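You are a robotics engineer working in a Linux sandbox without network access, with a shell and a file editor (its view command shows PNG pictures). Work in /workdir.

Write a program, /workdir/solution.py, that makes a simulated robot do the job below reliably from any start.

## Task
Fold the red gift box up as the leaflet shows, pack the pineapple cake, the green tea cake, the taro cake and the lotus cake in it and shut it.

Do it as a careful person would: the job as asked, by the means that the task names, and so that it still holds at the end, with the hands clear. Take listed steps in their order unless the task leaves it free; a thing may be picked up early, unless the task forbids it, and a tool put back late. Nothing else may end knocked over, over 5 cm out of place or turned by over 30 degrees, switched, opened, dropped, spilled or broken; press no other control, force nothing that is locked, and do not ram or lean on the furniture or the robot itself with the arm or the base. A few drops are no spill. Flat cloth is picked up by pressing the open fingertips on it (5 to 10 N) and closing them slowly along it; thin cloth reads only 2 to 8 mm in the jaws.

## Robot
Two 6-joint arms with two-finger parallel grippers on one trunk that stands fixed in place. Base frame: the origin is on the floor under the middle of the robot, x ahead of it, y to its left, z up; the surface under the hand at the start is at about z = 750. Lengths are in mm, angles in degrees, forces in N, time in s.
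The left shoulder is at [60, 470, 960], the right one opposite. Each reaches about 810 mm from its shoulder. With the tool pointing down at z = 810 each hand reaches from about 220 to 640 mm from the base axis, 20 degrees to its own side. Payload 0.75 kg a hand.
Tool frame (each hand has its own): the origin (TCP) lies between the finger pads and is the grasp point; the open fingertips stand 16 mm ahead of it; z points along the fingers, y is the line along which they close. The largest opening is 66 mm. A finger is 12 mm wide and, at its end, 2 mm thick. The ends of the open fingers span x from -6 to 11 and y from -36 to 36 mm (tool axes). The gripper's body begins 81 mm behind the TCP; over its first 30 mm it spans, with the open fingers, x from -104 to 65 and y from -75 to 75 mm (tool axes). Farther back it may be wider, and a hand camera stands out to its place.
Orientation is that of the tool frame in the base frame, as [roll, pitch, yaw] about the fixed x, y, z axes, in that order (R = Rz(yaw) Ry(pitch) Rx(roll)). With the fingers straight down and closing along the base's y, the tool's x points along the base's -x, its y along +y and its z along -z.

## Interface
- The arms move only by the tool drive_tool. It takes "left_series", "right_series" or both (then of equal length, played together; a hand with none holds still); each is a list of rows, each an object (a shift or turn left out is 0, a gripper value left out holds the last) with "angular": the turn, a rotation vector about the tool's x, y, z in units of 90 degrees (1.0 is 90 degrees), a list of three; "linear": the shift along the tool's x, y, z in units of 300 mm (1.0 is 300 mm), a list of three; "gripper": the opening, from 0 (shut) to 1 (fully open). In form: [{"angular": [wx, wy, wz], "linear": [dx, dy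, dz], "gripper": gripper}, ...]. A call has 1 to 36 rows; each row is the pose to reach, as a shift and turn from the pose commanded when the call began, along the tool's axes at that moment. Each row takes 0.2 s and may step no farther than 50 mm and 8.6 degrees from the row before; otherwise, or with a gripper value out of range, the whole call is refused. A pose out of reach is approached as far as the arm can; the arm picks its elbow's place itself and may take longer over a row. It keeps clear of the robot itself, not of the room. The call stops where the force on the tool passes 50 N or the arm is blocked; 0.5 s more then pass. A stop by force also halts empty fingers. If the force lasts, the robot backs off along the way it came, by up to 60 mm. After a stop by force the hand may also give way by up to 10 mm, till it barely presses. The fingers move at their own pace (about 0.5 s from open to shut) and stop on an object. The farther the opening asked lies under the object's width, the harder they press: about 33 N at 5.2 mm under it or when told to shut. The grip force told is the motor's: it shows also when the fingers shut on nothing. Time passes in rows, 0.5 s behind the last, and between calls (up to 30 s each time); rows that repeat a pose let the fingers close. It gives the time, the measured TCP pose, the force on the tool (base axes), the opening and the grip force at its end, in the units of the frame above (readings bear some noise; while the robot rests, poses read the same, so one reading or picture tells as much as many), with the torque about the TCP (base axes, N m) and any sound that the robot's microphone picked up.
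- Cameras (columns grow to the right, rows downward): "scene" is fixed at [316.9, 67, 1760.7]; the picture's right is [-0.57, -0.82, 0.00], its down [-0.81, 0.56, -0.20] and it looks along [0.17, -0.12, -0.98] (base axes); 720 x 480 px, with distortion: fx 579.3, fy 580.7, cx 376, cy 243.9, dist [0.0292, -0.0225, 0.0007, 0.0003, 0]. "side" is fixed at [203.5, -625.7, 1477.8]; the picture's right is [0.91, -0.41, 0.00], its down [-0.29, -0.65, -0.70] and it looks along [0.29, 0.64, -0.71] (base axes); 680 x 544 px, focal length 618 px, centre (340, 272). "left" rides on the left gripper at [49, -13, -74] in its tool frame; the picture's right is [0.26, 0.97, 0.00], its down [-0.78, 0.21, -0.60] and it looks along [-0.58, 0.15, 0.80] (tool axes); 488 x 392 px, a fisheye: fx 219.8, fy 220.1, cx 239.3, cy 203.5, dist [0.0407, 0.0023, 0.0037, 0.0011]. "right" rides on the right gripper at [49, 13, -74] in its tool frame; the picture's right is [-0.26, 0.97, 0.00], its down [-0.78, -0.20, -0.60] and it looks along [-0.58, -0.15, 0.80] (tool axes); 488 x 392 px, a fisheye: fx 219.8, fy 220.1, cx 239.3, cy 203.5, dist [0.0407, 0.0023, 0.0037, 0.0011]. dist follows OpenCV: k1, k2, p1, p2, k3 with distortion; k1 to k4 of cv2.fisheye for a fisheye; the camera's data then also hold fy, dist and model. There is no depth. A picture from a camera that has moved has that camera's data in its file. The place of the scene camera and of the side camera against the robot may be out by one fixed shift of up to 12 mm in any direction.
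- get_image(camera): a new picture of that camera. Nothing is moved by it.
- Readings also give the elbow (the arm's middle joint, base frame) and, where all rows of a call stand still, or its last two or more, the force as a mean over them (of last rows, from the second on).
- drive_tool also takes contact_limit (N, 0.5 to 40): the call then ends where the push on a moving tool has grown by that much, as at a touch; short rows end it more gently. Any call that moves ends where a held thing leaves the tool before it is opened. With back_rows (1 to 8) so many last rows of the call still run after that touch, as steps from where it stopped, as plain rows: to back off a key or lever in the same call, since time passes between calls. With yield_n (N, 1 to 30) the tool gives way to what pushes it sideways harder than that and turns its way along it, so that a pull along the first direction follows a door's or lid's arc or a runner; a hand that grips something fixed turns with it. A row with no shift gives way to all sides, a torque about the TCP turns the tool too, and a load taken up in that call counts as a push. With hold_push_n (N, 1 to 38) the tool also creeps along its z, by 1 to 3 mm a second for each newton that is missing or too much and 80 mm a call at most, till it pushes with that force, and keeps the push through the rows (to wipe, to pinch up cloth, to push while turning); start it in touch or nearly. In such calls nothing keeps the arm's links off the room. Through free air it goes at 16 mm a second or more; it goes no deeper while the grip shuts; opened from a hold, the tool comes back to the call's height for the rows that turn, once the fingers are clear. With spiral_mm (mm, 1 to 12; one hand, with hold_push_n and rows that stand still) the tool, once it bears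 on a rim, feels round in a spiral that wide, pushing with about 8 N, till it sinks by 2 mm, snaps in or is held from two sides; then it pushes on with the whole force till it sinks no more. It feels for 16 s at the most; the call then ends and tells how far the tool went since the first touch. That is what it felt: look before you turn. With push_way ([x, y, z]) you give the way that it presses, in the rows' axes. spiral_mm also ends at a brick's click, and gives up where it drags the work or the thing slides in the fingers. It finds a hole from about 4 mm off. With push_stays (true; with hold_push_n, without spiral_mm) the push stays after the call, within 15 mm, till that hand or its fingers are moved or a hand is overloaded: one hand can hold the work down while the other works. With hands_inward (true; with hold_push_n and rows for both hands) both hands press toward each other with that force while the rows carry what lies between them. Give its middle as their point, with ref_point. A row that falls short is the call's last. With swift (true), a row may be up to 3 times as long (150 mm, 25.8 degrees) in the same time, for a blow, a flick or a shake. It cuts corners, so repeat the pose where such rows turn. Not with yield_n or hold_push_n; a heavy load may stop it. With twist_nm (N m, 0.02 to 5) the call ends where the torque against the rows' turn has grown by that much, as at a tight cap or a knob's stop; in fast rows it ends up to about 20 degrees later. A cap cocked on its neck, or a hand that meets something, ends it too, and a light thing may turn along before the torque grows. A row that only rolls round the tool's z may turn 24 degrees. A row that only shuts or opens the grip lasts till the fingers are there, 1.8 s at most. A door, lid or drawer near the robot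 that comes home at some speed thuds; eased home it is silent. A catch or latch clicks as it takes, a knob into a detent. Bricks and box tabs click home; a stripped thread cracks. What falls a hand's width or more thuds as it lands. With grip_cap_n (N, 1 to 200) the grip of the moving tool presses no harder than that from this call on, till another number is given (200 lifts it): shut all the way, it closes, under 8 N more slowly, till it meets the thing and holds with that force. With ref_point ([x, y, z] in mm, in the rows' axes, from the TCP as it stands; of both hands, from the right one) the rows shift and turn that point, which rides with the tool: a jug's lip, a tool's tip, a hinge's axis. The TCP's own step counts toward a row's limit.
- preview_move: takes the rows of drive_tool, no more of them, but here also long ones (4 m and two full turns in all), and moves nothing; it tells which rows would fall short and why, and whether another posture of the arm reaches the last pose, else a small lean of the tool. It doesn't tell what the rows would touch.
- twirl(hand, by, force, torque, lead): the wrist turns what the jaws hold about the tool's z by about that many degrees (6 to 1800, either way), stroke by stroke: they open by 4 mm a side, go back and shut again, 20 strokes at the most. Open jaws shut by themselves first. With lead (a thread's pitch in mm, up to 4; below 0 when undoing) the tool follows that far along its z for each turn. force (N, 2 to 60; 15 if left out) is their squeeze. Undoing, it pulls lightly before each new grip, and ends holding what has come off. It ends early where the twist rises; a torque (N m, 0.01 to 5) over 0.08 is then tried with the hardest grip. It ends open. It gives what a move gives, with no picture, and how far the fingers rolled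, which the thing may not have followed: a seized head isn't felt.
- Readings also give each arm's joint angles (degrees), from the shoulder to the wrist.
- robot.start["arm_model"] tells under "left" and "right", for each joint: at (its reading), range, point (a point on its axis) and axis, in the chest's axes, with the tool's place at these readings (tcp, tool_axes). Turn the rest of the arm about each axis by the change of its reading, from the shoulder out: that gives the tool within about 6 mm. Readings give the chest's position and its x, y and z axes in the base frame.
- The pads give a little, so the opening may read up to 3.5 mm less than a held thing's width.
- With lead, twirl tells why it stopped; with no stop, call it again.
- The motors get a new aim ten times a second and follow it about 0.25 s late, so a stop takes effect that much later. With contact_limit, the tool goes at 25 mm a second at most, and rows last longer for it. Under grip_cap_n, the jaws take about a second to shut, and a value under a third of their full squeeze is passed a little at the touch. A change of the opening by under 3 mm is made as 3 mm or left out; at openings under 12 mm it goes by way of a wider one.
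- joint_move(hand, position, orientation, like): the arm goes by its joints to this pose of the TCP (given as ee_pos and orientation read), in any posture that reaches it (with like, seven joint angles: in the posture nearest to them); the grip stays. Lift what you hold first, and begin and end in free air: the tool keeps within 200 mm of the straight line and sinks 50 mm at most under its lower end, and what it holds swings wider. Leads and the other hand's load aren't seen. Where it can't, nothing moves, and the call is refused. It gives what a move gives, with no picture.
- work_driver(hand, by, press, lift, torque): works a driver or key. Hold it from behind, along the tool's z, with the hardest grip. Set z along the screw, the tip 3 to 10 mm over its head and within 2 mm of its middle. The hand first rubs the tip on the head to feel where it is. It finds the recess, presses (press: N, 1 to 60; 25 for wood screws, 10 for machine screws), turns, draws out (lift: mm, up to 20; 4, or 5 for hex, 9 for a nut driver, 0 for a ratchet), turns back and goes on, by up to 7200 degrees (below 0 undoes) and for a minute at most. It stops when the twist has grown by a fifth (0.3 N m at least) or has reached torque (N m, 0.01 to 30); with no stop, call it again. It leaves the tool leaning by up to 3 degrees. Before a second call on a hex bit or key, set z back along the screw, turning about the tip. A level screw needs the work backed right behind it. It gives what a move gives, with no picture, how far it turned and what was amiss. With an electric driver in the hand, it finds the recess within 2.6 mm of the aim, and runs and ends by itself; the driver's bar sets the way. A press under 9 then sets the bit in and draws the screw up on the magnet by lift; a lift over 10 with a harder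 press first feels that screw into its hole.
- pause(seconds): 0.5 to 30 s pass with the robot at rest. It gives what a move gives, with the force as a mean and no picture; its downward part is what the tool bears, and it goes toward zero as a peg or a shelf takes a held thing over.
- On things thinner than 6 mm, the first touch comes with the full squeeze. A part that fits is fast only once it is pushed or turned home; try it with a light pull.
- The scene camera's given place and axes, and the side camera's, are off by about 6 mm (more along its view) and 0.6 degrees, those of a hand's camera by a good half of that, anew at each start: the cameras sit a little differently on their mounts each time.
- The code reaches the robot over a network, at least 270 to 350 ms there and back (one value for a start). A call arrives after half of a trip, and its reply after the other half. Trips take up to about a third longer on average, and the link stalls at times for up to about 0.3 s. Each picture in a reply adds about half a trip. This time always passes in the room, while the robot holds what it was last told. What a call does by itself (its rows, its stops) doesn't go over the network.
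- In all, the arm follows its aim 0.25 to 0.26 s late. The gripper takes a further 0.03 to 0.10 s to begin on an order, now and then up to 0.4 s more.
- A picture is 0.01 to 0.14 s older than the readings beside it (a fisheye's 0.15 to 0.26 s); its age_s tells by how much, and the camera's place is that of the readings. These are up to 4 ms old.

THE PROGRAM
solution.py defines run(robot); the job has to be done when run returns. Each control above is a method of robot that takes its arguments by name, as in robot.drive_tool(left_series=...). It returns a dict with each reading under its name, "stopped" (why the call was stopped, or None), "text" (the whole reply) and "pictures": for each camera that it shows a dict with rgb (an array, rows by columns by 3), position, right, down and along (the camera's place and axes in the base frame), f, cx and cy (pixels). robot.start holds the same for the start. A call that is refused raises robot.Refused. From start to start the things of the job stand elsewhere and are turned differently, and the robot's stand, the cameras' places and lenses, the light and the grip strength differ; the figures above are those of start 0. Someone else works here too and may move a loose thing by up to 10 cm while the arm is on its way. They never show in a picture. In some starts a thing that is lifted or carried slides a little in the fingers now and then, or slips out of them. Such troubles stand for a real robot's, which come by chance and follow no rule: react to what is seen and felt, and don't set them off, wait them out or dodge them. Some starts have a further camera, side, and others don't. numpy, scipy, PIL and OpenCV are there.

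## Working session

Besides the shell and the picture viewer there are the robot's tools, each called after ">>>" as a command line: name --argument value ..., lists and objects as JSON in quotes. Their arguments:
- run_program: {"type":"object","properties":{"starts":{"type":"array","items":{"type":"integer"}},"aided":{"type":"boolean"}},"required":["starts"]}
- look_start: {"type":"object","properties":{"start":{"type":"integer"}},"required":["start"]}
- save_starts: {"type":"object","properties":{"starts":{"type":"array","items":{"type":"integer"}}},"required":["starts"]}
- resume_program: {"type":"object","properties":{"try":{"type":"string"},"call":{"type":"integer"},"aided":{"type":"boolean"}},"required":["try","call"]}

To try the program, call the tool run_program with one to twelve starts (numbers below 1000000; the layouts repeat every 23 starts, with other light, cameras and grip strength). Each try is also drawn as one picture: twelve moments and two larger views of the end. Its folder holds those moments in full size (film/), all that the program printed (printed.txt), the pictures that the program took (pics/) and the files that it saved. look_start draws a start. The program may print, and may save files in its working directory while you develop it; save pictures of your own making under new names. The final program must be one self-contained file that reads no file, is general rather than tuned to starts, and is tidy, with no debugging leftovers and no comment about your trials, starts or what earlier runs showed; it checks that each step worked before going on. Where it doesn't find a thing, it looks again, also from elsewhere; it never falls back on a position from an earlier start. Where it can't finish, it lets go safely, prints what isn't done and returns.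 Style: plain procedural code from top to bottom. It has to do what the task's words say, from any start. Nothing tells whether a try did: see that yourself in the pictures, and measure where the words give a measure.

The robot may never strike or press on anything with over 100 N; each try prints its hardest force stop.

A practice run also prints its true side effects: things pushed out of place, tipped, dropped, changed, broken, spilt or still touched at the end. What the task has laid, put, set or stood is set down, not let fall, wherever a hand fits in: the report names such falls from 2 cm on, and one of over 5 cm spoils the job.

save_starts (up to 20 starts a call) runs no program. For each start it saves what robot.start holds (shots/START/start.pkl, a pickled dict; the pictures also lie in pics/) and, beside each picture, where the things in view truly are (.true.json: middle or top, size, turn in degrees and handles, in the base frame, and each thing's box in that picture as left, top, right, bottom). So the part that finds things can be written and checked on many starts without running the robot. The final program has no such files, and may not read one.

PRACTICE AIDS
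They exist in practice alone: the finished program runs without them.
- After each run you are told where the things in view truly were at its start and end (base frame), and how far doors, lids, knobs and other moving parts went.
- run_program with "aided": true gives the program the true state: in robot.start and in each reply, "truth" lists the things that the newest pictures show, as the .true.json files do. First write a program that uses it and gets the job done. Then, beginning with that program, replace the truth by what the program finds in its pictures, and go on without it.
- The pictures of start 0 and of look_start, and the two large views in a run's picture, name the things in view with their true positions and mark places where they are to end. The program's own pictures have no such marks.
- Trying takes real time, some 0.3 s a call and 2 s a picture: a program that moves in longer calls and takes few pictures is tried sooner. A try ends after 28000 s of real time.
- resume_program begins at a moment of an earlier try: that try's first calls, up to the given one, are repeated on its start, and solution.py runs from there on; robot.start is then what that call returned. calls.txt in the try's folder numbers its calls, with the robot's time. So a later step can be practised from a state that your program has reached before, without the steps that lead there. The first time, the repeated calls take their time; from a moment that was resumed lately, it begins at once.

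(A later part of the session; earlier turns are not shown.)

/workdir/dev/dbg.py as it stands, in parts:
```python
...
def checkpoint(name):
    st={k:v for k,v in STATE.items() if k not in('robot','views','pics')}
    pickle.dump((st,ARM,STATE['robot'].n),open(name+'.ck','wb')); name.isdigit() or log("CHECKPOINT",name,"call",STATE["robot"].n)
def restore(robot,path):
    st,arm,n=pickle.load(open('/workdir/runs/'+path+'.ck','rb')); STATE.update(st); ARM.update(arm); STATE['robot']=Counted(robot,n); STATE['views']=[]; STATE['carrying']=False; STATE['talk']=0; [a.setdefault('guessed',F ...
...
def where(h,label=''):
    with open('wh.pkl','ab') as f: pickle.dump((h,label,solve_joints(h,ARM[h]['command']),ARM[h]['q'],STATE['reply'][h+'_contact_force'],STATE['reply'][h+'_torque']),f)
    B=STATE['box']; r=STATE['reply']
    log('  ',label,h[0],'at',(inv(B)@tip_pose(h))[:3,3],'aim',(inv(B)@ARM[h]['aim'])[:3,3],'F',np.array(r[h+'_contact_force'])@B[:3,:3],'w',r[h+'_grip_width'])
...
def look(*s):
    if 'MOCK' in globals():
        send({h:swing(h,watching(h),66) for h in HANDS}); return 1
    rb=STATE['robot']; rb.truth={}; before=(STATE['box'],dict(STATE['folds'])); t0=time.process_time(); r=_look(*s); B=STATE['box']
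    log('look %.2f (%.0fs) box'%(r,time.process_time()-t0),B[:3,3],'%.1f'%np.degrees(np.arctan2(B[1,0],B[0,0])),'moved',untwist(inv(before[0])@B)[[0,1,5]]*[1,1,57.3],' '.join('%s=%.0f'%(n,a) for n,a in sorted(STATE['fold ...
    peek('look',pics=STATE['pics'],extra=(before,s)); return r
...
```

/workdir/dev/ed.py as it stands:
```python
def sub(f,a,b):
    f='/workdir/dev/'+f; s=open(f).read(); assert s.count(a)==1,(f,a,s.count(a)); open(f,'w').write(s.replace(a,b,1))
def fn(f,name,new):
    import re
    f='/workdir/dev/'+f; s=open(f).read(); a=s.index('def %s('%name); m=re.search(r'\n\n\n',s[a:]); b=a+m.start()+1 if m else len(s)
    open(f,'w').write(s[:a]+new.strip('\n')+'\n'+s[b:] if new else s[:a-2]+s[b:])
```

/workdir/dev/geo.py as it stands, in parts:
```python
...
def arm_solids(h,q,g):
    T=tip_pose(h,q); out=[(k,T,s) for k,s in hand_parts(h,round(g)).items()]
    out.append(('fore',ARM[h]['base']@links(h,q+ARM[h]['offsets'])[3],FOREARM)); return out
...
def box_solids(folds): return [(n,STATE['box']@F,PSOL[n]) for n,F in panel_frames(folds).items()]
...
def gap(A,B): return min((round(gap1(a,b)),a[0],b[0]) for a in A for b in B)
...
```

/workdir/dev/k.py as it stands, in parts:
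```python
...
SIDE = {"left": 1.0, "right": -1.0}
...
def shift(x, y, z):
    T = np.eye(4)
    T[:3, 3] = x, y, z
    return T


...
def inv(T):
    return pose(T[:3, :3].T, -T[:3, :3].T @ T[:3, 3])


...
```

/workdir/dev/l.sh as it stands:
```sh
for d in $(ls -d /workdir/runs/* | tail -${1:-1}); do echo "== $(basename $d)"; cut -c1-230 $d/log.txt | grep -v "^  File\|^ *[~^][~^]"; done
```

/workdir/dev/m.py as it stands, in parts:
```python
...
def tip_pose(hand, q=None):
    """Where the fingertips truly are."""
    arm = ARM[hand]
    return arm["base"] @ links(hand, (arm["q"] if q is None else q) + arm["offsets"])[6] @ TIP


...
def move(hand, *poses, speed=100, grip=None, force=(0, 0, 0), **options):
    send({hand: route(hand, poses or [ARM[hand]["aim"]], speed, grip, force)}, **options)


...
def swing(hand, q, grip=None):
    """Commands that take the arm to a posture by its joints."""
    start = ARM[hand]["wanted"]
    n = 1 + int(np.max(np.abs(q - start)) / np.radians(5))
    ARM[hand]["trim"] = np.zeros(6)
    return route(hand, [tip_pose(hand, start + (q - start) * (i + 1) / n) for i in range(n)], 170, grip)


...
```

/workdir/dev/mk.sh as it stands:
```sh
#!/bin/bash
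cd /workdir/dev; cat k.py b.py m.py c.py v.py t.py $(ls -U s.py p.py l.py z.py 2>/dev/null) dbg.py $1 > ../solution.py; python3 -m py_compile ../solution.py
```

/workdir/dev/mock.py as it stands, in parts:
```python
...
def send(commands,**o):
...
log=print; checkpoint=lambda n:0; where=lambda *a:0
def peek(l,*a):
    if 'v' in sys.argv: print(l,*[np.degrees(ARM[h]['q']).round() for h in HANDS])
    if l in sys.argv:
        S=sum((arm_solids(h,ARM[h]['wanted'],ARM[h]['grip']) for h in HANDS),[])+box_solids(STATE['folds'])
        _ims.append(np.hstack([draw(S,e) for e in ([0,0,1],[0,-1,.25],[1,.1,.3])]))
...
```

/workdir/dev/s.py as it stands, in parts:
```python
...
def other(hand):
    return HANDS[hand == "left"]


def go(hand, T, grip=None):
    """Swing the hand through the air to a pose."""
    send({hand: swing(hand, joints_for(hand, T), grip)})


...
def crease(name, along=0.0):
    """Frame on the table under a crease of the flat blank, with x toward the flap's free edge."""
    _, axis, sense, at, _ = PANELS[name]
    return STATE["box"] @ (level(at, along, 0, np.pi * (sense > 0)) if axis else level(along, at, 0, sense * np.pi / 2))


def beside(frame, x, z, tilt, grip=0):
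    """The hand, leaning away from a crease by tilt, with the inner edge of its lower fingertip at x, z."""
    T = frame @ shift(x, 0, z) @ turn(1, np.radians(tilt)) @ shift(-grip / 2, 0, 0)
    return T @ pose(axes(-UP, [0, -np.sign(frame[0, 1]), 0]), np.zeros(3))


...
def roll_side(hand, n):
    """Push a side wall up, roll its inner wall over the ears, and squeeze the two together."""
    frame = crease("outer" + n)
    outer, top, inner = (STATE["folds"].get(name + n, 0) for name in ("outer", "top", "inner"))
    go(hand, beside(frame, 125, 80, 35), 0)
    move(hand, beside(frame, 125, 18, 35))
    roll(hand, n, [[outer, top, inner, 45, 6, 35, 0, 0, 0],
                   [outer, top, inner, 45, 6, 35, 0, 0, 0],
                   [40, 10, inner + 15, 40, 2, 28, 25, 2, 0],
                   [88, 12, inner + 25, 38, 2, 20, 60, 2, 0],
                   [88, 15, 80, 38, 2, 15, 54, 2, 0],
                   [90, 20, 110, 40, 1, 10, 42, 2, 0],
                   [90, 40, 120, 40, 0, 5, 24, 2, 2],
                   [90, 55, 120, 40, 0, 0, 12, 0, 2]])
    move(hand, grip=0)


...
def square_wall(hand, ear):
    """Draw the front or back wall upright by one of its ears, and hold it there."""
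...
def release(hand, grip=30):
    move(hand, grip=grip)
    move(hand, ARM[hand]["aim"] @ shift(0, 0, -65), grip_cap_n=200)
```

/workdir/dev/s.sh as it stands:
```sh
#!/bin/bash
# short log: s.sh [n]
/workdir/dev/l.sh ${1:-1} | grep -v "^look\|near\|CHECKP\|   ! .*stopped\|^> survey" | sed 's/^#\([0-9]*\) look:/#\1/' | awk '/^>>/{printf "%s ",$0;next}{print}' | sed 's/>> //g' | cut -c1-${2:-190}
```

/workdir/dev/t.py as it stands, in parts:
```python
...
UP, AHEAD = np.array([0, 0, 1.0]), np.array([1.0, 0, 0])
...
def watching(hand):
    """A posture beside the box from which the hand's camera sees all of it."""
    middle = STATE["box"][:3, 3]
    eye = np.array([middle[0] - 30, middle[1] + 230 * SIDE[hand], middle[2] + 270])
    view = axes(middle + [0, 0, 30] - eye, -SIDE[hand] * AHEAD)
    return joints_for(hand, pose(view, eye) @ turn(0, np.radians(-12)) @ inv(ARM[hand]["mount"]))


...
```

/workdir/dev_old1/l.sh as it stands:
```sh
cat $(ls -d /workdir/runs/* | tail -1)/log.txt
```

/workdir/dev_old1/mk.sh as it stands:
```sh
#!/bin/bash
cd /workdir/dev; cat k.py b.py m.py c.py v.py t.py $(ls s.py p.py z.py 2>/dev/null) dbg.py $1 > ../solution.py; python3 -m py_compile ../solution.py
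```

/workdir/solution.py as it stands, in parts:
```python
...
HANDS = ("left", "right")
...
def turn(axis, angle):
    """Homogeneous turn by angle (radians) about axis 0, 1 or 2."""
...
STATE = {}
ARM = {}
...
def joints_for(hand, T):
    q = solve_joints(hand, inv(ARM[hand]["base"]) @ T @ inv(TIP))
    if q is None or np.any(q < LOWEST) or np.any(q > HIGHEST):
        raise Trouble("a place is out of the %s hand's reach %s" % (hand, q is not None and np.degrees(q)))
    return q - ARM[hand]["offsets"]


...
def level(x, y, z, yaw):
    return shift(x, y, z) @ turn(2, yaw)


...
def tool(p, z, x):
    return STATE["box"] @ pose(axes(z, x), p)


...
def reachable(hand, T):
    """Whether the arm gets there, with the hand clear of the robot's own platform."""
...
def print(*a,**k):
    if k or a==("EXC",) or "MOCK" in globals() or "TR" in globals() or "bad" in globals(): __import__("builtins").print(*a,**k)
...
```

```bash
cd /workdir/dev; ./s.sh 3
```

```text
== 066_start10
found (2s, 8 pics) p[438. 208.] err [4.1 2.1] 1  g[308. 323.] err [ 2.7 -0.6] 4  t[ 468. -294.] err [2.3 1.6] -1  l[ 542. -445.] err [4.9 5.1] -7 
54 park pineapple bench [377.  -30.  750.7]
#0  | box 355 -42 751 -85 t0
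77 drag_blank #1  | box 374 -23 752 -8 t0
88 work_front right #2 front=27 | box 376 -22 752 -8 t0
101 work_front right #3 fear+=-36 fear-=-36 front=82 | box 379 -20 752 -7 t0
114 work_back left #4 lid=28 | box 378 -22 752 -8 t0
130 work_back left #5 back=79 bear+=-34 bear-=-34 lid=-46 | box 378 -23 752 -8 t0
147 turn_box right #6 bear+=-28 | box 403 -3 752 90 t0
161 work_ears left #7 bear+=86 fear+=80 | box 404 -5 752 89 t0
177 work_ears right #8 bear-=87 fear-=79 | box 409 -3 751 91 t0
193 work_side left + #9 inner+=32 | box 409 -4 751 91 t0
210 work_side left +    ! 236 heard: click, click
#10 bear+=90 inner+=99 outer+=90 top+=80 | box 414 40 751 90 t0
247 work_side right - #11 inner-=30 | box 414 43 751 91 t0
263 work_side right -    ! 275 heard: click, click
#12 bear-=90 fear-=90 inner-=91 outer-=90 top-=88 | box 422 -47 751 91 t0
#13 inner+=88 inner-=88 top+=92 top-=91 | box 421 -47 751 91 t0
300 pack lotus #14  | box 421 -47 751 91 t0
326 pack taro #15 fear+=90 | box 421 -47 751 91 t0
353 pack green tea #16  | box 383 43 751 90 t0
#17  | box 383 41 751 90 t0
386 pack pineapple #18  | box 383 39 751 90 t0
409 bring left #19 inner+=91 top+=88 | box 425 19 751 90 t0
425 work_wing left wing+ #20 lid=-29 wing+=86 | box 425 16 751 89 t0
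445 work_wing right wing- #21 wing-=85 | box 424 18 751 89 t0
465 work_tuck #22 lid=-28 tuck=49 | box 424 18 751 89 t0
483 work_lid #23 back=91 front=89 lid=91 wing+=89 wing-=89 | box 416 18 751 90 t0
DONE
== 066_start13
found (2s, 8 pics) p[559. 212.] err [-1.9 -3.3] 0  g[362. 309.] err [ -5.  -10.3] 2  t[ 360. -256.] err [-5.9  3. ] 1  l[ 497. -407.] err [-5.6 -1.8] 0 
54 park taro 67 park pineapple bench [362.  -30.  742.7]
#0  | box 399 -41 743 28 t0
88 drag_blank #1  | box 397 -40 743 27 t0
99 push_blank #2  | box 385 -22 743 21 t0
110 push_blank #3  | box 378 -10 743 17 t0
121 push_blank #4  | box 373 -4 743 14 t0
132 push_blank #5  | box 344 -6 743 2 t0
143 work_front right #6 front=7 | box 344 -6 743 2 t0
158 work_front right #7 front=30 | box 344 -6 743 2 t0
173 work_front right #8 fear+=-35 fear-=-35 front=81 | box 344 -6 743 2 t0
186 work_back left #9 lid=28 | box 344 -6 743 2 t0
204 work_back left #10 back=79 bear+=-34 bear-=-34 lid=-45 | box 344 -6 743 2 t0
221 turn_box right #11 bear+=-26 bear-=-36 | box 409 3 744 89 t0
234 work_ears left #12 bear+=86 bear-=-34 fear+=79 | box 409 3 743 89 t0
250 work_ears right #13 bear-=84 fear-=78 | box 409 3 743 89 t0
266 work_side left + #14 inner+=13 top+=4 | box 409 3 743 89 t0
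284 work_side left + #15 inner+=72 outer+=52 top+=34 | box 425 39 777 77 t39
324 work_side left + #16 inner+=60 top+=27 | box 427 45 743 81 t0
364 work_side left + TROUBLE a place is out of the right hand's reach False ['work_side:1526', 'square_wall:1066', 'go:837', 'joints_for:286']
#17 trouble:  | box 427 45 743 81 t0
#18  | box 427 45 743 81 t0
Traceback (most recent call last):
<run_path>.Trouble: a side wall doesn't click in

== 066_start9
found (3s, 8 pics) p[492. 357.] err [-6.  -0.7] 0  g[394. 378.] err [-3.8 -2.1] -1  t[ 301. -188.] err [-5.6 -0.2] 0  l[ 444. -162.] err [-5.5 -1.3] -2 
54 park taro 68 park green tea 83 park lotus 101 park pineapple bench [362.  -30.  739.2]
#0  | box 341 117 742 -70 t0
123 drag_blank #1  | box 352 -26 742 -5 t0
134 work_front right #2  | box 357 -24 742 -5 t0
148 work_front right #3  | box 361 -21 742 -5 t0
165 work_front right #4 front=24 | box 364 -17 742 -5 t0
180 work_front right #5 fear+=-34 fear-=-34 front=82 | box 368 -13 742 -4 t0
193 work_back left #6 lid=28 | box 368 -17 742 -4 t0
210 work_back left #7 back=80 bear+=-35 bear-=-36 lid=-42 | box 369 -19 742 -4 t0
227 turn_box right #8 bear+=-29 | box 415 1 742 90 t0
242 work_ears left #9 bear+=89 bear-=-33 fear+=79 | box 420 0 742 89 t0
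258 work_ears right #10 bear-=88 | box 426 3 742 91 t0
274 work_side left + #11 fear-=79 inner+=22 top+=4 | box 429 0 742 92 t0
292 work_side left + TROUBLE a place is out of the right hand's reach False ['work_side:1526', 'square_wall:1066', 'go:837', 'joints_for:286']
#12 trouble:  | box 429 0 742 92 t0
#13  | box 429 0 742 92 t0
309 work_side left + TROUBLE a place is out of the right hand's reach False ['work_side:1526', 'square_wall:1066', 'go:837', 'joints_for:286']
#14 trouble:  | box 429 0 742 92 t0
#15  | box 429 0 742 92 t0
326 work_side left + TROUBLE a place is out of the right hand's reach False ['work_side:1526', 'square_wall:1066', 'go:837', 'joints_for:286']
#16 trouble:  | box 429 0 742 92 t0
#17  | box 429 0 742 92 t0
Traceback (most recent call last):
<run_path>.Trouble: a side wall doesn't click in
```

View /workdir/runs/066_start10/film.png

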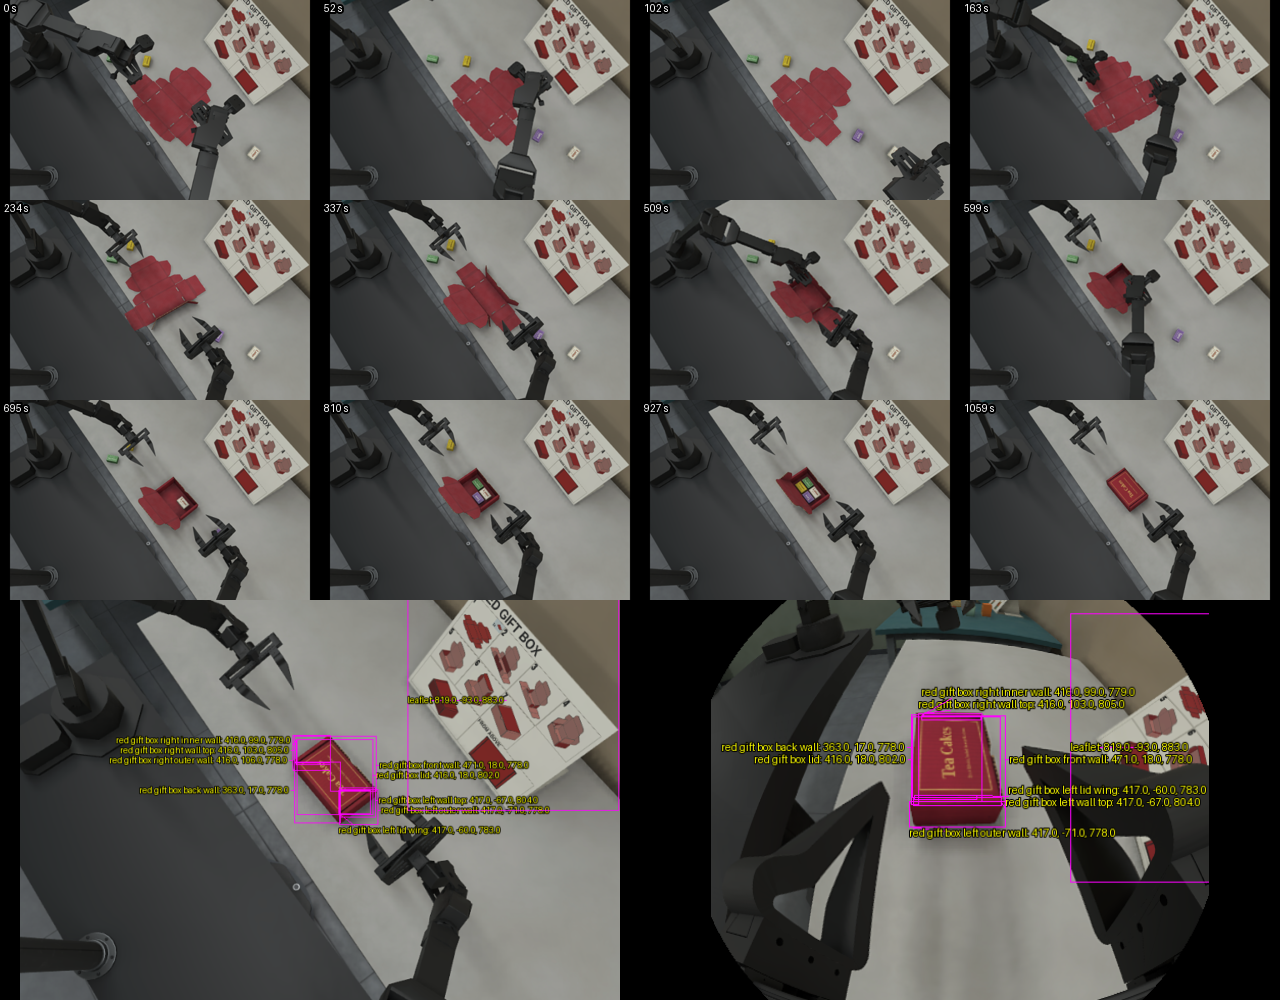

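```bash
cd /workdir/dev; cat geo.py an9.py mock.py; cat pk.sh
```

```text
from scipy.spatial import ConvexHull
import itertools, functools
def _box(x,y,z): return np.array(list(itertools.product(x,y,z)),float)
def _solid(V):
    H=ConvexHull(V); pts=[]
    for s in H.simplices:
        for a,b in ((0,1),(1,2),(0,2)):
            pts+=list(np.linspace(V[s[a]],V[s[b]],2+int(np.linalg.norm(V[s[a]]-V[s[b]])/7)))
    return V,np.unique(H.equations.round(4),axis=0),np.unique(np.round(pts),axis=0),H
@functools.lru_cache(None)
def hand_parts(h,g):
    P={'bar':_box((-30,22),(-75,75),(-132,-97)),'d405':_box((-107,-62),(-22,22),(-152,-108)),'stem':_box((-62,-20),(-12,12),(-140,-110)),
       'fish':_box((38,63),(-14*SIDE[h]-12,-14*SIDE[h]+12),(-112,-85)),'motor':_box((-24,24),(-30,30),(-232,-130))}
    for s in (1,-1):
        P['fing%+d'%s]=np.vstack([_box(x,(s*g/2,s*(g/2+t)),(z,)) for x,t,z in (((-5.5,5.5),2,0),((-28,25),19,-58),((-25,22),24,-97))])
    return {k:_solid(v) for k,v in P.items()}
FOREARM=_solid(_box((-22,22),(-30,30),(0,305)))
def arm_solids(h,q,g):
    T=tip_pose(h,q); out=[(k,T,s) for k,s in hand_parts(h,round(g)).items()]
    out.append(('fore',ARM[h]['base']@links(h,q+ARM[h]['offsets'])[3],FOREARM)); return out
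PSOL={n:_solid(np.array([[u,v,z] for u,v in p[4] for z in (0,3)],float)) for n,p in PANELS.items()}
def box_solids(folds): return [(n,STATE['box']@F,PSOL[n]) for n,F in panel_frames(folds).items()]
PLAT=[('plat',np.eye(4),_solid(_box((100,200),(-550,550),(800,835))))]
def gap1(a,b):
    T=inv(b[1])@a[1]
    ca,cb=a[2][0].mean(0),b[2][0].mean(0)
    d=np.linalg.norm(apply(T,ca)-cb)-np.linalg.norm(a[2][0]-ca,axis=1).max()-np.linalg.norm(b[2][0]-cb,axis=1).max()
    if d>30: return d
    return min((apply(T,a[2][2])@b[2][1][:,:3].T+b[2][1][:,3]).max(1).min(),(apply(inv(T),b[2][2])@a[2][1][:,:3].T+a[2][1][:,3]).max(1).min())
def gap(A,B): return min((round(gap1(a,b)),a[0],b[0]) for a in A for b in B)
def draw(solids,eye,size=480,span=560):
    B=STATE['box']; z=-unit(eye); x=unit(np.cross(z,[0,0,1]) if abs(z[2])<.99 else [1,0,0]); V=inv(B@pose(np.c_[x,np.cross(z,x),z],[0,20,80]))
    im=np.full((size,size,3),235,np.uint8); zb=np.full((size,size),1e9); Y,X=np.mgrid[:size,:size]
    for n,T,s in solids:
        P=apply(V@T,s[0])*size/span+[size/2,size/2,0]; col=np.array((60,60,230) if n in PANELS else (230,160,60) if n=='d405' else (60,200,60) if n=='fish' else (150,150,150))
        for tri in s[3].simplices:
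            t=P[tri]; nn=np.cross(t[1]-t[0],t[2]-t[0])
            if abs(nn[2])<1e-3: continue
            m=np.zeros((size,size),np.uint8); cv2.fillConvexPoly(m,np.round(t[:,:2]).astype(np.int32),1)
            i=np.nonzero(m); d=np.clip(t[0,2]-(nn[0]*(i[1]-t[0,0])+nn[1]*(i[0]-t[0,1]))/nn[2],t[:,2].min(),t[:,2].max()); k=d<zb[i]
            zb[i[0][k],i[1][k]]=d[k]; im[i[0][k],i[1][k]]=col*(.45+.55*abs(unit(nn)@unit([.4,.6,1])))
    im[np.abs(cv2.Laplacian(np.minimum(zb,1e3),-1))>8]=0
    return im
exec(open('/workdir/solution.py').read()); exec(open('geo.py').read()); bad=1
for h in HANDS: ARM[h]=dict(base=np.eye(4),offsets=np.zeros(6),grip=0,force=np.zeros(3))
STATE['box']=level(412,0,748,np.pi/2)
F={'front':85,'back':88,'lid':-43,'outer+':90,'top+':57,'inner+':122,'outer-':90,'top-':90,'inner-':90,'fear+':90,'fear-':90,'bear+':90,'bear-':90}
B=box_solids(F); res=[]
for v0,phi in ((0,0),(15,0),(25,0),(15,10),(25,10),(0,15),(-20,-15),(-25,-25)):
  S=arm_solids('left',joints_for('left',tool([86,v0,17],[0,-np.tan(np.radians(phi)),-1],[0,1,0])),8)
  gs=gap(S,[b for b in B if b[0] in('lid','wing+','tuck','back','front')]); res=[]
  for v1,tilt,head,roll in itertools.product((-38,-28) if v0>=0 else (28,38),(42,50,58),(-25,-12,0,12,25),(-90,-60,-30,0,30,60,90)):
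    t,a=np.radians([tilt,head]); T=tool([84,v1,58],[np.sin(t)*np.cos(a),np.sin(t)*np.sin(a),-np.cos(t)],-UP)@turn(2,np.radians(roll))
    if not reachable('right',T): continue
    q=joints_for('right',T); P=arm_solids('right',q,0)
    g=gap(S,P)
    if g[0]<4: continue
    gb=gap(P,[b for b in B if b[0] not in('outer+','top+','inner+','fear+','bear+')])
    res.append((min(g[0],gb[0]),v1,tilt,head,roll,g,gb,np.degrees(q[3:]).round()))
  print(v0,phi,gs)
  for r in sorted(res,key=lambda r:-r[0])[:3]: print('   ',*r)
import os,sys
os.makedirs('/tmp/mock',exist_ok=True); os.chdir('/tmp/mock')
exec(open('/workdir/solution.py').read()); exec(open('/workdir/dev/geo.py').read())
MOCK=True
class Mock:
    start={}
    def drive_tool(s,**k): return {'stopped':None,'text':''}
    pause=drive_tool
def note(r):
    for h in HANDS: ARM[h]['q']=ARM[h]['wanted']; r[h+'_contact_force']=[0,0,0]; r[h+'_grip_width']=max(2,ARM[h]['grip'])
    STATE['reply']=r
    return r
_send=send; _cf=command_for; _Q={}; _ims=[]
def command_for(h,T,f):
    C=_cf(h,T,f); _Q[C.tobytes()]=ARM[h]['wanted']; return C
def send(commands,**o):
    n=max(map(len,commands.values())); worst={}
    for i in sorted(set(range(0,n,2))|{n-1}):
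        S={}
        for h in HANDS:
            if h in commands: C,g=commands[h][min(i,len(commands[h])-1)]; S[h]=arm_solids(h,_Q[C.tobytes()],g)
            else: S[h]=arm_solids(h,ARM[h]['wanted'],ARM[h]['grip'])
        res={'hands':(gap(S['left'],S['right']),10)}
        for h in commands:
            res['plat '+h]=(gap(S[h],PLAT),25)
            body=[s for s in S[h] if not s[0].startswith('fing')]
            res['table '+h]=(min((round(apply(T,s[0])[:,2].min()-STATE['box'][2,3]),k) for k,T,s in body),26)
            res['box '+h]=(gap(body,box_solids(STATE['folds'])),5)
            if any(f.name in('look','go') for f in traceback.extract_stack()): res['fing '+h]=(gap(S[h],box_solids(STATE['folds'])),10)
        for k,(g,lim) in res.items():
            if g[0]<lim and g<worst.get(k,(1e9,)): worst[k]=g+(f'{i+1}/{n}',)
    if worst: print('  WARN',[f'{f.name}:{f.lineno}' for f in traceback.extract_stack()[1:-1] if f.name not in('move',)],worst)
    _send(commands,**o)
log=print; checkpoint=lambda n:0; where=lambda *a:0
def peek(l,*a):
    if 'v' in sys.argv: print(l,*[np.degrees(ARM[h]['q']).round() for h in HANDS])
    if l in sys.argv:
        S=sum((arm_solids(h,ARM[h]['wanted'],ARM[h]['grip']) for h in HANDS),[])+box_solids(STATE['folds'])
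        _ims.append(np.hstack([draw(S,e) for e in ([0,0,1],[0,-1,.25],[1,.1,.3])]))
try: main(Mock()); print('mock ok')
except Exception: print(traceback.format_exc()[-900:])
if _ims: cv2.imwrite('/workdir/v/mock.png',np.vstack(_ims))
#!/bin/bash
# pk.sh [run] idx... : stack peek pictures into v/m.png
python3 - "$@" <<'P'
import sys,glob,cv2,numpy as np
a=sys.argv[1:]; run=sorted(glob.glob('/workdir/runs/*'))[-1]
if a and '_' in a[0]: run='/workdir/runs/'+a.pop(0)
fs=[f'{run}/pk{int(i):02d}.png' for i in a] or sorted(glob.glob(run+'/pk*.png'))
rows=[[]]
for f in fs:
    im=cv2.imread(f)
    if im is None: continue
    if sum(i.shape[1] for i in rows[-1])+im.shape[1]>1960: rows.append([])
    rows[-1].append(im)
rows=[np.hstack(r) for r in rows]; w=max(r.shape[1] for r in rows)
cv2.imwrite('/workdir/v/m.png',np.vstack([np.pad(r,((0,0),(0,w-r.shape[1]),(0,0))) for r in rows]))
P
```

```bash
cd /workdir/dev; cat > an10.py <<'E'
exec(open('/workdir/solution.py').read()); exec(open('geo.py').read()); bad=1
for h in HANDS: ARM[h]=dict(base=np.eye(4),offsets=np.zeros(6),grip=0,force=np.zeros(3))
STATE['box']=level(412,0,748,np.pi/2)
F={'front':88,'back':88,'lid':-43,'outer+':90,'top+':57,'inner+':122,'outer-':90,'top-':90,'inner-':90,'fear+':90,'fear-':90,'bear+':90,'bear-':90}
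B=box_solids(F); res=[]
for v0,z0,phi in ((0,17,0),(0,28,0),(15,25,0),(25,25,0),(25,25,10)):
  S=arm_solids('left',joints_for('left',tool([86,v0,z0],[0,-np.tan(np.radians(phi)),-1],[0,1,0])),8)
  gs=gap(S,[b for b in B if b[0] in('lid','wing+','tuck','back','front')]); res=[]
  for v1,tilt,head,roll in itertools.product((-35,-22,-10),(35,42,50,56),(-12,0,12,25),(-60,-40,-20,0,20,40,60)):
    t,a=np.radians([tilt,head]); T=tool([77,v1,6],[np.sin(t)*np.cos(a),np.sin(t)*np.sin(a),-np.cos(t)],[0,1,0])@turn(2,np.radians(roll))
    if not reachable('right',T): continue
    q=joints_for('right',T); P=arm_solids('right',q,0)
    g=gap(S,P)
    if g[0]<4: continue
    gb=gap(P,[b for b in B if b[0] not in('outer+','top+','inner+','fear+','bear+','floor')])
    gb=min(gb,gap([p for p in P if p[0][:4]!='fing'],B[:1]))
    res.append((min(g[0],gb[0]),v1,tilt,head,roll,g,gb,np.degrees(q[3:]).round()))
  print(v0,z0,phi,gs)
  for r in sorted(res,key=lambda r:-r[0])[:4]: print('   ',*r)
E
time python3 an10.py
```

```text
0 17 0 (19, 'fish', 'wing+')
    -12 -22 56 12 20 (5, 'bar', 'fish') (-12, 'bar', 'front') [70. 50. 13.]
0 28 0 (26, 'fish', 'lid')
    -8 -22 50 12 20 (6, 'bar', 'bar') (-8, 'fing+1', 'front') [60. 49. 23.]
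    -9 -35 56 -12 40 (5, 'bar', 'bar') (-9, 'stem', 'front') [96. 26.  8.]
    -9 -35 56 0 20 (4, 'bar', 'bar') (-9, 'fing+1', 'front') [79. 38.  3.]
    -9 -35 56 0 40 (6, 'bar', 'fish') (-9, 'fing+1', 'front') [79. 38. 23.]
15 25 0 (16, 'fish', 'lid')
    1 -10 50 12 20 (4, 'bar', 'fish') (1, 'fing+1', 'front') [61. 48. 21.]
    -5 -22 56 0 20 (5, 'bar', 'bar') (-5, 'stem', 'front') [82. 37.  0.]
    -5 -10 56 12 20 (10, 'bar', 'bar') (-5, 'stem', 'front') [72. 49. 10.]
    -8 -22 50 12 20 (4, 'bar', 'fish') (-8, 'fing+1', 'front') [60. 49. 23.]
25 25 0 (10, 'fing-1', 'wing+')
    1 -10 50 12 20 (4, 'bar', 'fish') (1, 'fing+1', 'front') [61. 48. 21.]
    -1 -22 50 0 20 (8, 'bar', 'motor') (-1, 'fing+1', 'front') [68. 36. 14.]
    -3 -35 56 -12 20 (5, 'bar', 'bar') (-3, 'stem', 'front') [ 95.  26. -12.]
    -5 -22 56 0 20 (11, 'bar', 'bar') (-5, 'stem', 'front') [82. 37.  0.]
25 25 10 (-2, 'fish', 'lid')
    1 -22 42 0 0 (6, 'd405', 'bar') (1, 'bar', 'front') [48. 38. 14.]
    1 -22 50 0 0 (11, 'bar', 'bar') (1, 'bar', 'front') [67. 36. -5.]
    1 -10 50 0 20 (7, 'bar', 'fish') (1, 'stem', 'front') [70. 34. 12.]
    1 -10 50 12 20 (6, 'bar', 'fish') (1, 'fing+1', 'front') [61. 48. 21.]
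real	0m3.982s
user	0m4.028s
sys	0m0.080s
```

```bash
cd /workdir; ls runs/038_start21 | head -20; cat dev/e10.py; cat runs/038_start21/log.txt | cut -c1-150 | head -40; cat runs/033_start21/log.txt | cut -c1-150 | head -30
```

```text
calls.txt
film
film.png
log.txt
pics
pk00.pkl
pk00.png
pk01.pkl
pk01.png
pk02.pkl
pk02.png
pk03.pkl
pk03.png
pk04.pkl
pk04.png
pk05.pkl
pk05.png
pk06.pkl
pk06.png
printed.txt
def main(robot):
    restore(robot,'024_start21/ears')
    hold('right',-125,0,20)
    pry('left',crease('inner+')@shift(-3,0,0),54.2,65)
    let_go('right')
    if 'MOCK' in globals(): STATE['folds']['inner+']=25
    look(**{'inner+':(0,60)})
    checkpoint('pried')
    assert STATE['folds']['inner+']>14
    hold('right',-125,0,20)
    roll_side('left','+')
    let_go('right')
    look()
    checkpoint('side')
    l at [85.7 -0.4 16.8] aim [85.3  0.  17.8] F [-7.9 -8.  -4.7] w 12.7
#0 in: bear+=90 bear-=89 fear+=90 fear-=81 inner+=114 outer+=90 top+=66 | box 403 -2 749 91 t0
    l at [85.6 -0.3 17.4] aim [85.3  0.  17.8] F [-4.2 -4.1  0.1] w 8.2
#1 sq:  | box 403 -2 749 91 t0
CHECKPOINT sq call 317
    l at [86.6 -0.8 16.2] aim [86.5  0.  17.5] F [6.5 4.4 5.3] w 8.6
#2 t5: back=91 front=88 inner+=107 lid=-45 top+=74 | box 403 -1 748 91 t0
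    l at [86.3 -1.3 18.9] aim [87.8 -0.  17.1] F [6.2 4.3 7.7] w 9.6
#3 t10: inner+=102 top+=78 | box 404 -2 749 90 t1
   ! 324 heard: click, click
    l at [86. -4. 21.] aim [89.1  0.  16.7] F [ 7.1  4.5 10.1] w 12.0
#4 t15: inner+=94 top+=87 | box 405 -2 750 90 t2
    l at [86.5 -4.5 24. ] aim [90.6  0.  16.3] F [ 7.7  4.3 12.9] w 14.6
#5 t20: inner+=86 top+=95 | box 405 -3 752 90 t3
    l at [89.9 -0.2 16.3] aim [90.6  0.  16.3] F [ 7.9  5.6 -0.2] w 59.5
#6 g60: top+=93 | box 404 -4 748 90 t0
['heard: click, click']
    r at [-85.3 -22.3  22.9] aim [-85. -22.  24.] F [ 6.1 -5.  -0.6] w 1.9
#0 sq: back=75 bear-=90 fear-=89 front=89 lid=-45 | box 407 -2 748 89 t0
    r at [-85.   22.1  23.7] aim [-85.  22.  24.] F [-5.   4.6  3.3] w 1.9
#1 sq: back=90 fear-=81 | box 406 -2 748 90 t0
    l at [129.8   0.6  84.8] aim [130.8   0.   84.6] F [4.5 3.3 0.9] w 0.0
#2 k: fear+=84 inner+=53 outer+=37 top+=10 | box 406 -3 748 90 t0
    l at [58.3  1.8 89. ] aim [60.2  0.  88.1] F [5.5 4.2 0.9] w 0.0
#3 k: bear+=89 fear+=89 inner+=51 outer+=84 | box 405 -2 748 91 t0
    l at [147.5  -0.2  78.7] aim [147.7   0.   78.2] F [-3.  -5.4 -2.7] w 0.0
#4 k: fear+=84 inner+=30 outer+=44 top+=2 | box 404 -2 748 91 t0
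    l at [138.8  -0.8  51.7] aim [139.4  -0.   50.5] F [3.  3.6 3. ] w 0.0
#5 k: inner+=33 outer+=48 | box 406 -3 748 90 t0
    l at [105.2   3.4  67.4] aim [110.6  -0.   64.6] F [5.3 4.2 0.1] w 25.2
#6 k: fear+=89 outer+=84 | box 405 -2 748 91 t0
    l at [94.5  3.3 63. ] aim [101.6   0.   61. ] F [6.3 3.3 6.9] w 31.9
#7 k: inner+=56 outer+=90 top+=14 | box 405 -2 748 91 t0
    l at [92.7  3.3 49.6] aim [94.5 -0.  54.7] F [-0.3 -0.1  7.4] w 32.2
#8 k: inner+=51 outer+=87 top+=81 | box 405 -2 748 91 t0
    l at [91.1  3.5 43.9] aim [88.9  0.  48.4] F [ 0.1  2.4 11.5] w 27.4
#9 k: inner+=60 outer+=89 top+=98 | box 405 -2 748 91 t0
    l at [87.6  2.  37. ] aim [86.9 -0.  37.5] F [ 1.1  3.6 10.2] w 25.0
#10 k:  | box 405 -2 748 91 t0
    l at [80.5 -0.2 25.8] aim [84.3 -0.  19.2] F [ 2.5  5.1 10. ] w 19.9
#11 k: inner+=62 | box 405 -2 748 91 t0
    l at [80.2 -0.6 25.6] aim [84.3 -0.  19.2] F [7.2 5.9 7.5] w 18.7
#12 sq:  | box 405 -2 748 91 t0
look 0.75 (0s) box [403.7  -4.3 746.4] 91.2 moved [1.  3.1 1.9] back=76 bear+=97 bear-=93 fear+=86 fear-=82 front=88 inner+=91 lid=-44 outer+=51 top+=
#13 look: bear-=88 fear+=84 inner+=35 outer+=50 top+=57 | box 403 -1 748 92 t0
CHECKPOINT side call 331
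```

```bash
cd /workdir/dev; cp s.py s_v1.py
python3 - <<'E'
from ed import *
fn('s.py','roll_side','''def roll_side(hand, n):
    """Push a side wall up, crease its top, roll its inner wall over the ears, and squeeze the two together."""
    frame = crease("outer" + n)
    outer, top, inner = (STATE["folds"].get(name + n, 0) for name in ("outer", "top", "inner"))
    go(hand, beside(frame, 225, 80, 35), 0)
    roll(hand, n, [[outer, top, inner, 75, 6, 35, 0, 0, 0],
                   [outer, top, inner, 45, 6, 35, 0, 0, 0],
                   [40, 10, inner + 15, 40, 2, 35, 20, 2, 0],
                   [88, 12, 50, 32, 2, 35, 40, 2, 0],
                   [90, 20, 55, 9, 2, 35, 18, 5, 0],
                   [90, 60, 45, 6, 2, 32, 17, 12, 3],
                   [90, 98, 45, 4, 2, 30, 16, 10, 14],
                   [90, 60, 40, 8, 4, 30, 22, 0, 0],
                   [90, 60, 50, 30, 2, 20, 42, 2, 0],
                   [90, 62, 85, 38, 1, 10, 33, 2, 0],
                   [90, 62, 110, 40, 0, 0, 14, 2, 0]])
    move(hand, grip=0)
''')
E
grep -n "def beside" -A5 s.py; grep -n "def crease" -A4 s.py
```

```text
33:def beside(frame, x, z, tilt, grip=0):
34-    """The hand, leaning away from a crease by tilt, with the inner edge of its lower fingertip at x, z."""
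35-    T = frame @ shift(x, 0, z) @ turn(1, np.radians(tilt)) @ shift(-grip / 2, 0, 0)
36-    return T @ pose(axes(-UP, [0, -np.sign(frame[0, 1]), 0]), np.zeros(3))
37-
38-
27:def crease(name, along=0.0):
28-    """Frame on the table under a crease of the flat blank, with x toward the flap's free edge."""
29-    _, axis, sense, at, _ = PANELS[name]
30-    return STATE["box"] @ (level(at, along, 0, np.pi * (sense > 0)) if axis else level(along, at, 0, sense * np.pi / 2))
31-
```

```bash
cd /workdir/dev; python3 - <<'E'
from ed import *
sub('s.py','''    go(hand, beside(frame, 225, 80, 35), 0)
    roll(hand, n, [[outer, top, inner, 75, 6, 35, 0, 0, 0],''','''    go(hand, beside(frame, 125, 80, 35), 0)
    move(hand, beside(frame, 125, 18, 35))
    roll(hand, n, [[outer, top, inner, 45, 6, 35, 0, 0, 0],''')
E
cat > e19.py <<'E'
def main(robot):
    restore(robot,'066_start13/284')
    hand,n,far='left','+','-'
    log(STATE['folds'])
    square_wall(other(hand), "fear" + far)
    release(other(hand))
    square_wall(other(hand), "bear" + far)
    move(other(hand), force=-12 * UP)
    checkpoint('held')
    STATE['talk']=6; STATE['cams']=('scene',)
    roll_side(hand, n)
    STATE['talk']=0
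    checkpoint('sq')
    release(other(hand))
    send({other(hand): swing(other(hand), watching(other(hand)), 66)})
    near = shift(0, 45 * SIDE[hand] - STATE["box"][1, 3], 0)
    STATE["box"] = near @ STATE["box"]
    T, corner = near @ tip_pose(hand), crease("outer" + n) @ shift(0, 0, 54)
    move(hand, T, speed=60); peek('near',('scene','right'))
    for a in np.radians(range(5, 26, 5)):
        tipped, clicked = corner @ turn(1, -a) @ shift(-22 * np.sin(a), 0, 0) @ inv(corner) @ T, bool(STATE["heard"])
        move(hand, tipped, speed=20, force=-14 * UP); where(hand); peek('t',('scene','right'))
        if clicked: break
    move(hand, grip=40); peek('open',('scene','right'))
    move(hand, T)
    release(hand, 60)
    look('outer+ inner+')
E
./mk.sh e19.py; python3 mock.py 2>&1 | grep -v "^  *l at" | tail
```

```text
{'front': np.float64(75.6190570444823), 'fear+': np.float64(82.29183963707425), 'fear-': np.float64(80.47861739573035), 'back': np.float64(67.16747123288253), 'lid': np.float64(-44.39573755414945), 'tuck': np.float64(-1.0519697586285752), 'bear+': np.float64(95.72002490677411), 'bear-': np.float64(88.48060305265342), 'outer+': np.float64(1.608050434449247), 'inner+': np.float64(18.75631237070033)}
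mock ok
```

>>> resume_program --try "066_start13" --call 284 --aided true

```text
start 13: the program ran to its end; ended at 687 s after 75 calls; force stops 0; side effects: none; picture: runs/067_start13/film.png
truly, at the start (base frame, mm): red gift box middle [399.0, -41.0, 743.0], turned 28.0 degrees; pineapple cake middle [561.0, 215.0, 753.0], turned -177.0 degrees; red gift box inside top [397.0, -38.0, 745.0], turned 28.0 degrees; green tea cake middle [367.0, 319.0, 753.0], turned -52.0 degrees; taro cake middle [366.0, -259.0, 753.0], turned -147.0 degrees; lotus cake middle [503.0, -405.0, 753.0], turned -41.0 degrees; red gift box left front ear middle [340.0, -161.0, 743.0], turned to -0.0 degrees (shut 90.0, open 0.0); red gift box front wall middle [436.0, -112.0, 743.0], turned to 0.0 degrees (shut 90.0, open 0.0); red gift box left outer wall middle [297.0, -94.0, 743.0], turned to -0.0 degrees (shut 90.0, open 0.0); red gift box lid middle [326.0, 100.0, 743.0], turned to -0.0 degrees (shut 90.0, open 0.0); red gift box tuck flap middle [291.0, 167.0, 743.0], turned to -0.0 degrees (shut 90.0, open 0.0); red gift box left wall top middle [271.0, -108.0, 743.0], turned to 0.0 degrees (shut 90.0, open 0.0); red gift box left inner wall middle [245.0, -122.0, 743.0], turned to 0.0 degrees (shut 90.0, open 0.0); red gift box right lid wing middle [410.0, 146.0, 743.0], turned to 0.0 degrees (shut 90.0, open 0.0); red gift box back wall middle [362.0, 30.0, 743.0], turned to -0.0 degrees (shut 90.0, open 0.0); red gift box left lid wing middle [240.0, 57.0, 743.0], turned to 0.0 degrees (shut 90.0, open 0.0)
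truly, at the end (base frame, mm): red gift box middle [417.0, 39.0, 779.0], turned 76.0 degrees; pineapple cake middle [338.0, 441.0, 753.0], turned -177.0 degrees; red gift box inside top [413.0, 40.0, 778.0], turned 76.0 degrees; green tea cake middle [367.0, 319.0, 753.0], turned -52.0 degrees; taro cake middle [345.0, -301.0, 753.0], turned -147.0 degrees; lotus cake middle [503.0, -405.0, 753.0], turned -41.0 degrees; red gift box left front ear middle [402.0, -50.0, 824.0], turned to 78.1 degrees (shut 90.0, open 0.0); red gift box right inner wall middle [403.0, 145.0, 822.0], turned to 70.3 degrees (shut 90.0, open 0.0); red gift box right wall top middle [418.0, 165.0, 811.0], turned to 34.4 degrees (shut 90.0, open 0.0); red gift box left inner wall middle [375.0, -130.0, 781.0], turned to 0.0 degrees (shut 90.0, open 0.0); red gift box left wall top middle [382.0, -102.0, 780.0], turned to 0.1 degrees (shut 90.0, open 0.0); red gift box right front ear middle [445.0, 124.0, 823.0], turned to 79.1 degrees (shut 90.0, open 0.0); red gift box left outer wall middle [389.0, -73.0, 780.0], turned to 0.5 degrees (shut 90.0, open 0.0); red gift box right outer wall middle [429.0, 145.0, 794.0], turned to 49.6 degrees (shut 90.0, open 0.0); red gift box right back ear middle [389.0, 135.0, 776.0], turned to 86.1 degrees (shut 90.0, open 0.0); red gift box left back ear middle [348.0, -34.0, 777.0], turned to 83.8 degrees (shut 90.0, open 0.0)
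truly, parts that move: red gift box left front ear turns from 90 (shut) to 0 (open) degrees: -0 at the start, -49.4 to 153.3 on the way, 78.1 at the end; red gift box front wall turns from 90 (shut) to 0 (open) degrees: 0 at the start, 0 to 154 on the way, 81 at the end; red gift box left outer wall turns from 90 (shut) to 0 (open) degrees: -0 at the start, -0 to 1.5 on the way, 0.5 at the end; red gift box lid turns from 90 (shut) to 0 (open) degrees: -0 at the start, -94.8 to 65.5 on the way, -44.8 at the end; red gift box tuck flap turns from 90 (shut) to 0 (open) degrees: -0 at the start, -1.5 to 11.8 on the way, -1.4 at the end; red gift box left wall top turns from 90 (shut) to 0 (open) degrees: 0 at the start, 0 to 0.1 on the way, 0.1 at the end; red gift box left inner wall turns from 90 (shut) to 0 (open) degrees: 0 at the start, 0 to 0 on the way, 0 at the end; red gift box right lid wing turns from 90 (shut) to 0 (open) degrees: 0 at the start, 0 to 1.2 on the way, 1.1 at the end
```

```bash
cd /workdir/dev; ./l.sh 1 | cut -c1-170
```

```text
== 067_start13
{'front': np.float64(75.6190570444823), 'fear+': np.float64(82.29183963707425), 'fear-': np.float64(80.47861739573035), 'back': np.float64(67.16747123288253), 'lid': np.f
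CHECKPOINT held call 297
    l at [209.9   3.9  85.2] aim [213.3  -0.   80. ] F [1.7 4.9 1.2] w 0.0
#0 t: back=92 bear-=91 fear-=78 front=81 inner+=13 top+=4 | box 408 3 743 89 t0
    l at [213.2   0.4  79.9] aim [213.3  -0.   80. ] F [2.4 4.9 1.4] w 0.0
#1 t:  | box 408 3 743 89 t0
    l at [212.9   1.   17.6] aim [213.3   0.   18. ] F [0.8 2.4 2.1] w 0.0
#2 t: outer+=2 | box 408 3 743 89 t0
    l at [194.4   0.3  11. ] aim [82.3  0.  18.4] F [4.  3.8 3.7] w 0.0
#3 t: inner+=15 outer+=-0 | box 409 2 743 89 t0
    l at [149.8   0.   76.3] aim [82.3  0.  18.4] F [ 1.8 -0.2 -4.2] w 19.6
#4 t: fear+=79 inner+=29 outer+=38 top+=16 | box 409 2 743 88 t0
    l at [76.7  2.1 71.4] aim [82.3  0.  18.4] F [1.7 4.2 4.4] w 40.3
#5 t: bear+=90 inner+=35 outer+=89 top+=20 | box 409 2 743 88 t0
    l at [80.2  2.8 64.2] aim [82.3  0.  18.4] F [-2.8 -3.3  6.3] w 19.4
#6 t: inner+=37 top+=25 | box 409 2 743 88 t0
    l at [79.1  2.8 61.3] aim [82.3  0.  18.4] F [ 5.7  7.6 20.1] w 17.3
#7 t: outer+=90 top+=32 | box 409 2 743 88 t0
    l at [79.2  2.4 59.4] aim [82.3  0.  18.4] F [10.1  9.8 32.2] w 16.9
#8 t: inner+=38 top+=37 | box 409 2 743 88 t0
    l at [80.4  1.3 61.8] aim [82.3  0.  18.4] F [-2.  -3.1 -0.5] w 21.7
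#9 t: inner+=31 top+=34 | box 409 2 743 88 t0
    l at [75.9 -3.2 48.7] aim [82.3  0.  18.4] F [7.  5.9 9.6] w 41.6
#10 t: inner+=43 top+=56 | box 409 2 743 88 t0
    l at [73.  -4.1 32.4] aim [82.3  0.  18.4] F [1.2 2.7 7.8] w 33.8
#11 t: bear+=107 inner+=80 | box 409 2 743 88 t0
    l at [80.6 -3.4 25.2] aim [82.3  0.  18.4] F [2.  2.9 5.8] w 15.6
#12 t: bear+=90 inner+=112 | box 409 2 743 88 t0
    l at [83.5 -3.6 24.4] aim [82.3  0.  18.4] F [4.3 3.1 8.2] w 8.4
#13 t: inner+=121 top+=58 | box 409 2 743 88 t0
CHECKPOINT sq call 325
#14 near: bear-=84 fear+=90 lid=-45 top+=60 | box 408 45 743 88 t0
    l at [85.5 -1.9 23.7] aim [84.2 -3.7 23.7] F [ 4.5  5.6 15.2] w 8.7
#15 t: inner+=119 | box 407 46 743 89 t0
    l at [86.  -1.7 23.4] aim [84.9 -3.7 23.1] F [ 8.5  7.9 15.7] w 10.3
#16 t: top+=61 | box 407 46 743 89 t0
    l at [87.5 -1.9 22.8] aim [85.8 -3.7 22.5] F [ 8.2  7.  16.3] w 13.1
#17 t:  | box 407 46 743 89 t0
    l at [88.6 -2.1 22.3] aim [86.9 -3.7 21.8] F [ 9.8  9.1 16.5] w 16.3
#18 t: inner+=117 | box 407 46 743 88 t0
    l at [89.7 -2.1 21.8] aim [88.1 -3.7 21. ] F [10.6 10.  18.2] w 19.8
#19 t: top+=63 | box 407 46 743 88 t0
#20 open: back=81 inner+=108 outer+=89 top+=51 | box 408 50 743 89 t0
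look 0.57 (0s) box [402.7  44.4 742.7] 83.2 moved [-0.7  3.9 -5. ] back=70 bear+=101 bear-=89 fear+=83 fear-=83 front=83 inner+=-4 lid=-47 outer+=83 tuck=4
#21 look: bear+=86 fear+=79 inner+=70 outer+=50 top+=34 | box 417 39 779 76 t42
CHECKPOINT end call 359
```

```bash
cd /workdir/dev
python3 - <<'E'
from ed import *
sub('s.py','''                   [88, 12, 50, 32, 2, 35, 40, 2, 0],
                   [90, 20, 55, 9, 2, 35, 18, 5, 0],
                   [90, 60, 45, 6, 2, 32, 17, 12, 3],
                   [90, 98, 45, 4, 2, 30, 16, 10, 14],
                   [90, 60, 40, 8, 4, 30, 22, 0, 0],
                   [90, 60, 50, 30, 2, 20, 42, 2, 0],
                   [90, 62, 85, 38, 1, 10, 33, 2, 0],
                   [90, 62, 110, 40, 0, 0, 14, 2, 0]])
    move(hand, grip=0)''','''                   [88, 12, 45, 30, 2, 35, 42, 3, 0],
                   [90, 20, 50, 12, 2, 30, 28, 8, 0],
                   [90, 60, 50, 11, 2, 27, 28, 12, 2],
                   [90, 98, 50, 10, 2, 24, 23, 10, 9],
                   [90, 60, 40, 12, 3, 24, 28, 0, 0],
                   [90, 60, 50, 30, 2, 20, 42, 2, 0],
                   [90, 62, 85, 38, 1, 8, 33, 2, 0],
                   [90, 62, 110, 40, 0, -5, 16, 2, 0]])
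    move(hand, grip=0, grip_cap_n=7)''')
E
cat > e19.py <<'E'
def main(robot):
    restore(robot,'067_start13/held')
    hand,n,far='left','+','-'
    STATE['talk']=6; STATE['cams']=('scene',)
    roll_side(hand, n)
    STATE['talk']=0
    checkpoint('sq')
    move(hand,force=-8*UP); where(hand); peek('down',('left','scene'))
    move(hand,grip=0,grip_cap_n=14,force=-8*UP); where(hand); peek('14',('left','scene'))
    move(hand,grip=26); where(hand); peek('open',('left','scene'))
E
./mk.sh e19.py; python3 mock.py 2>&1 | grep -v "^  *l at" | tail
```

```text
  WARN ['main:1694', 'roll_side:1006', 'roll:997'] {'hands': (6, 'bar', 'bar', '60/60')}
  WARN ['main:1694', 'roll_side:1017'] {'hands': (6, 'bar', 'bar', '2/2')}
  WARN ['main:1697'] {'hands': (6, 'bar', 'bar', '2/2')}
  WARN ['main:1698'] {'hands': (6, 'bar', 'bar', '2/2')}
  WARN ['main:1699'] {'hands': (6, 'bar', 'bar', '2/2')}
mock ok
```

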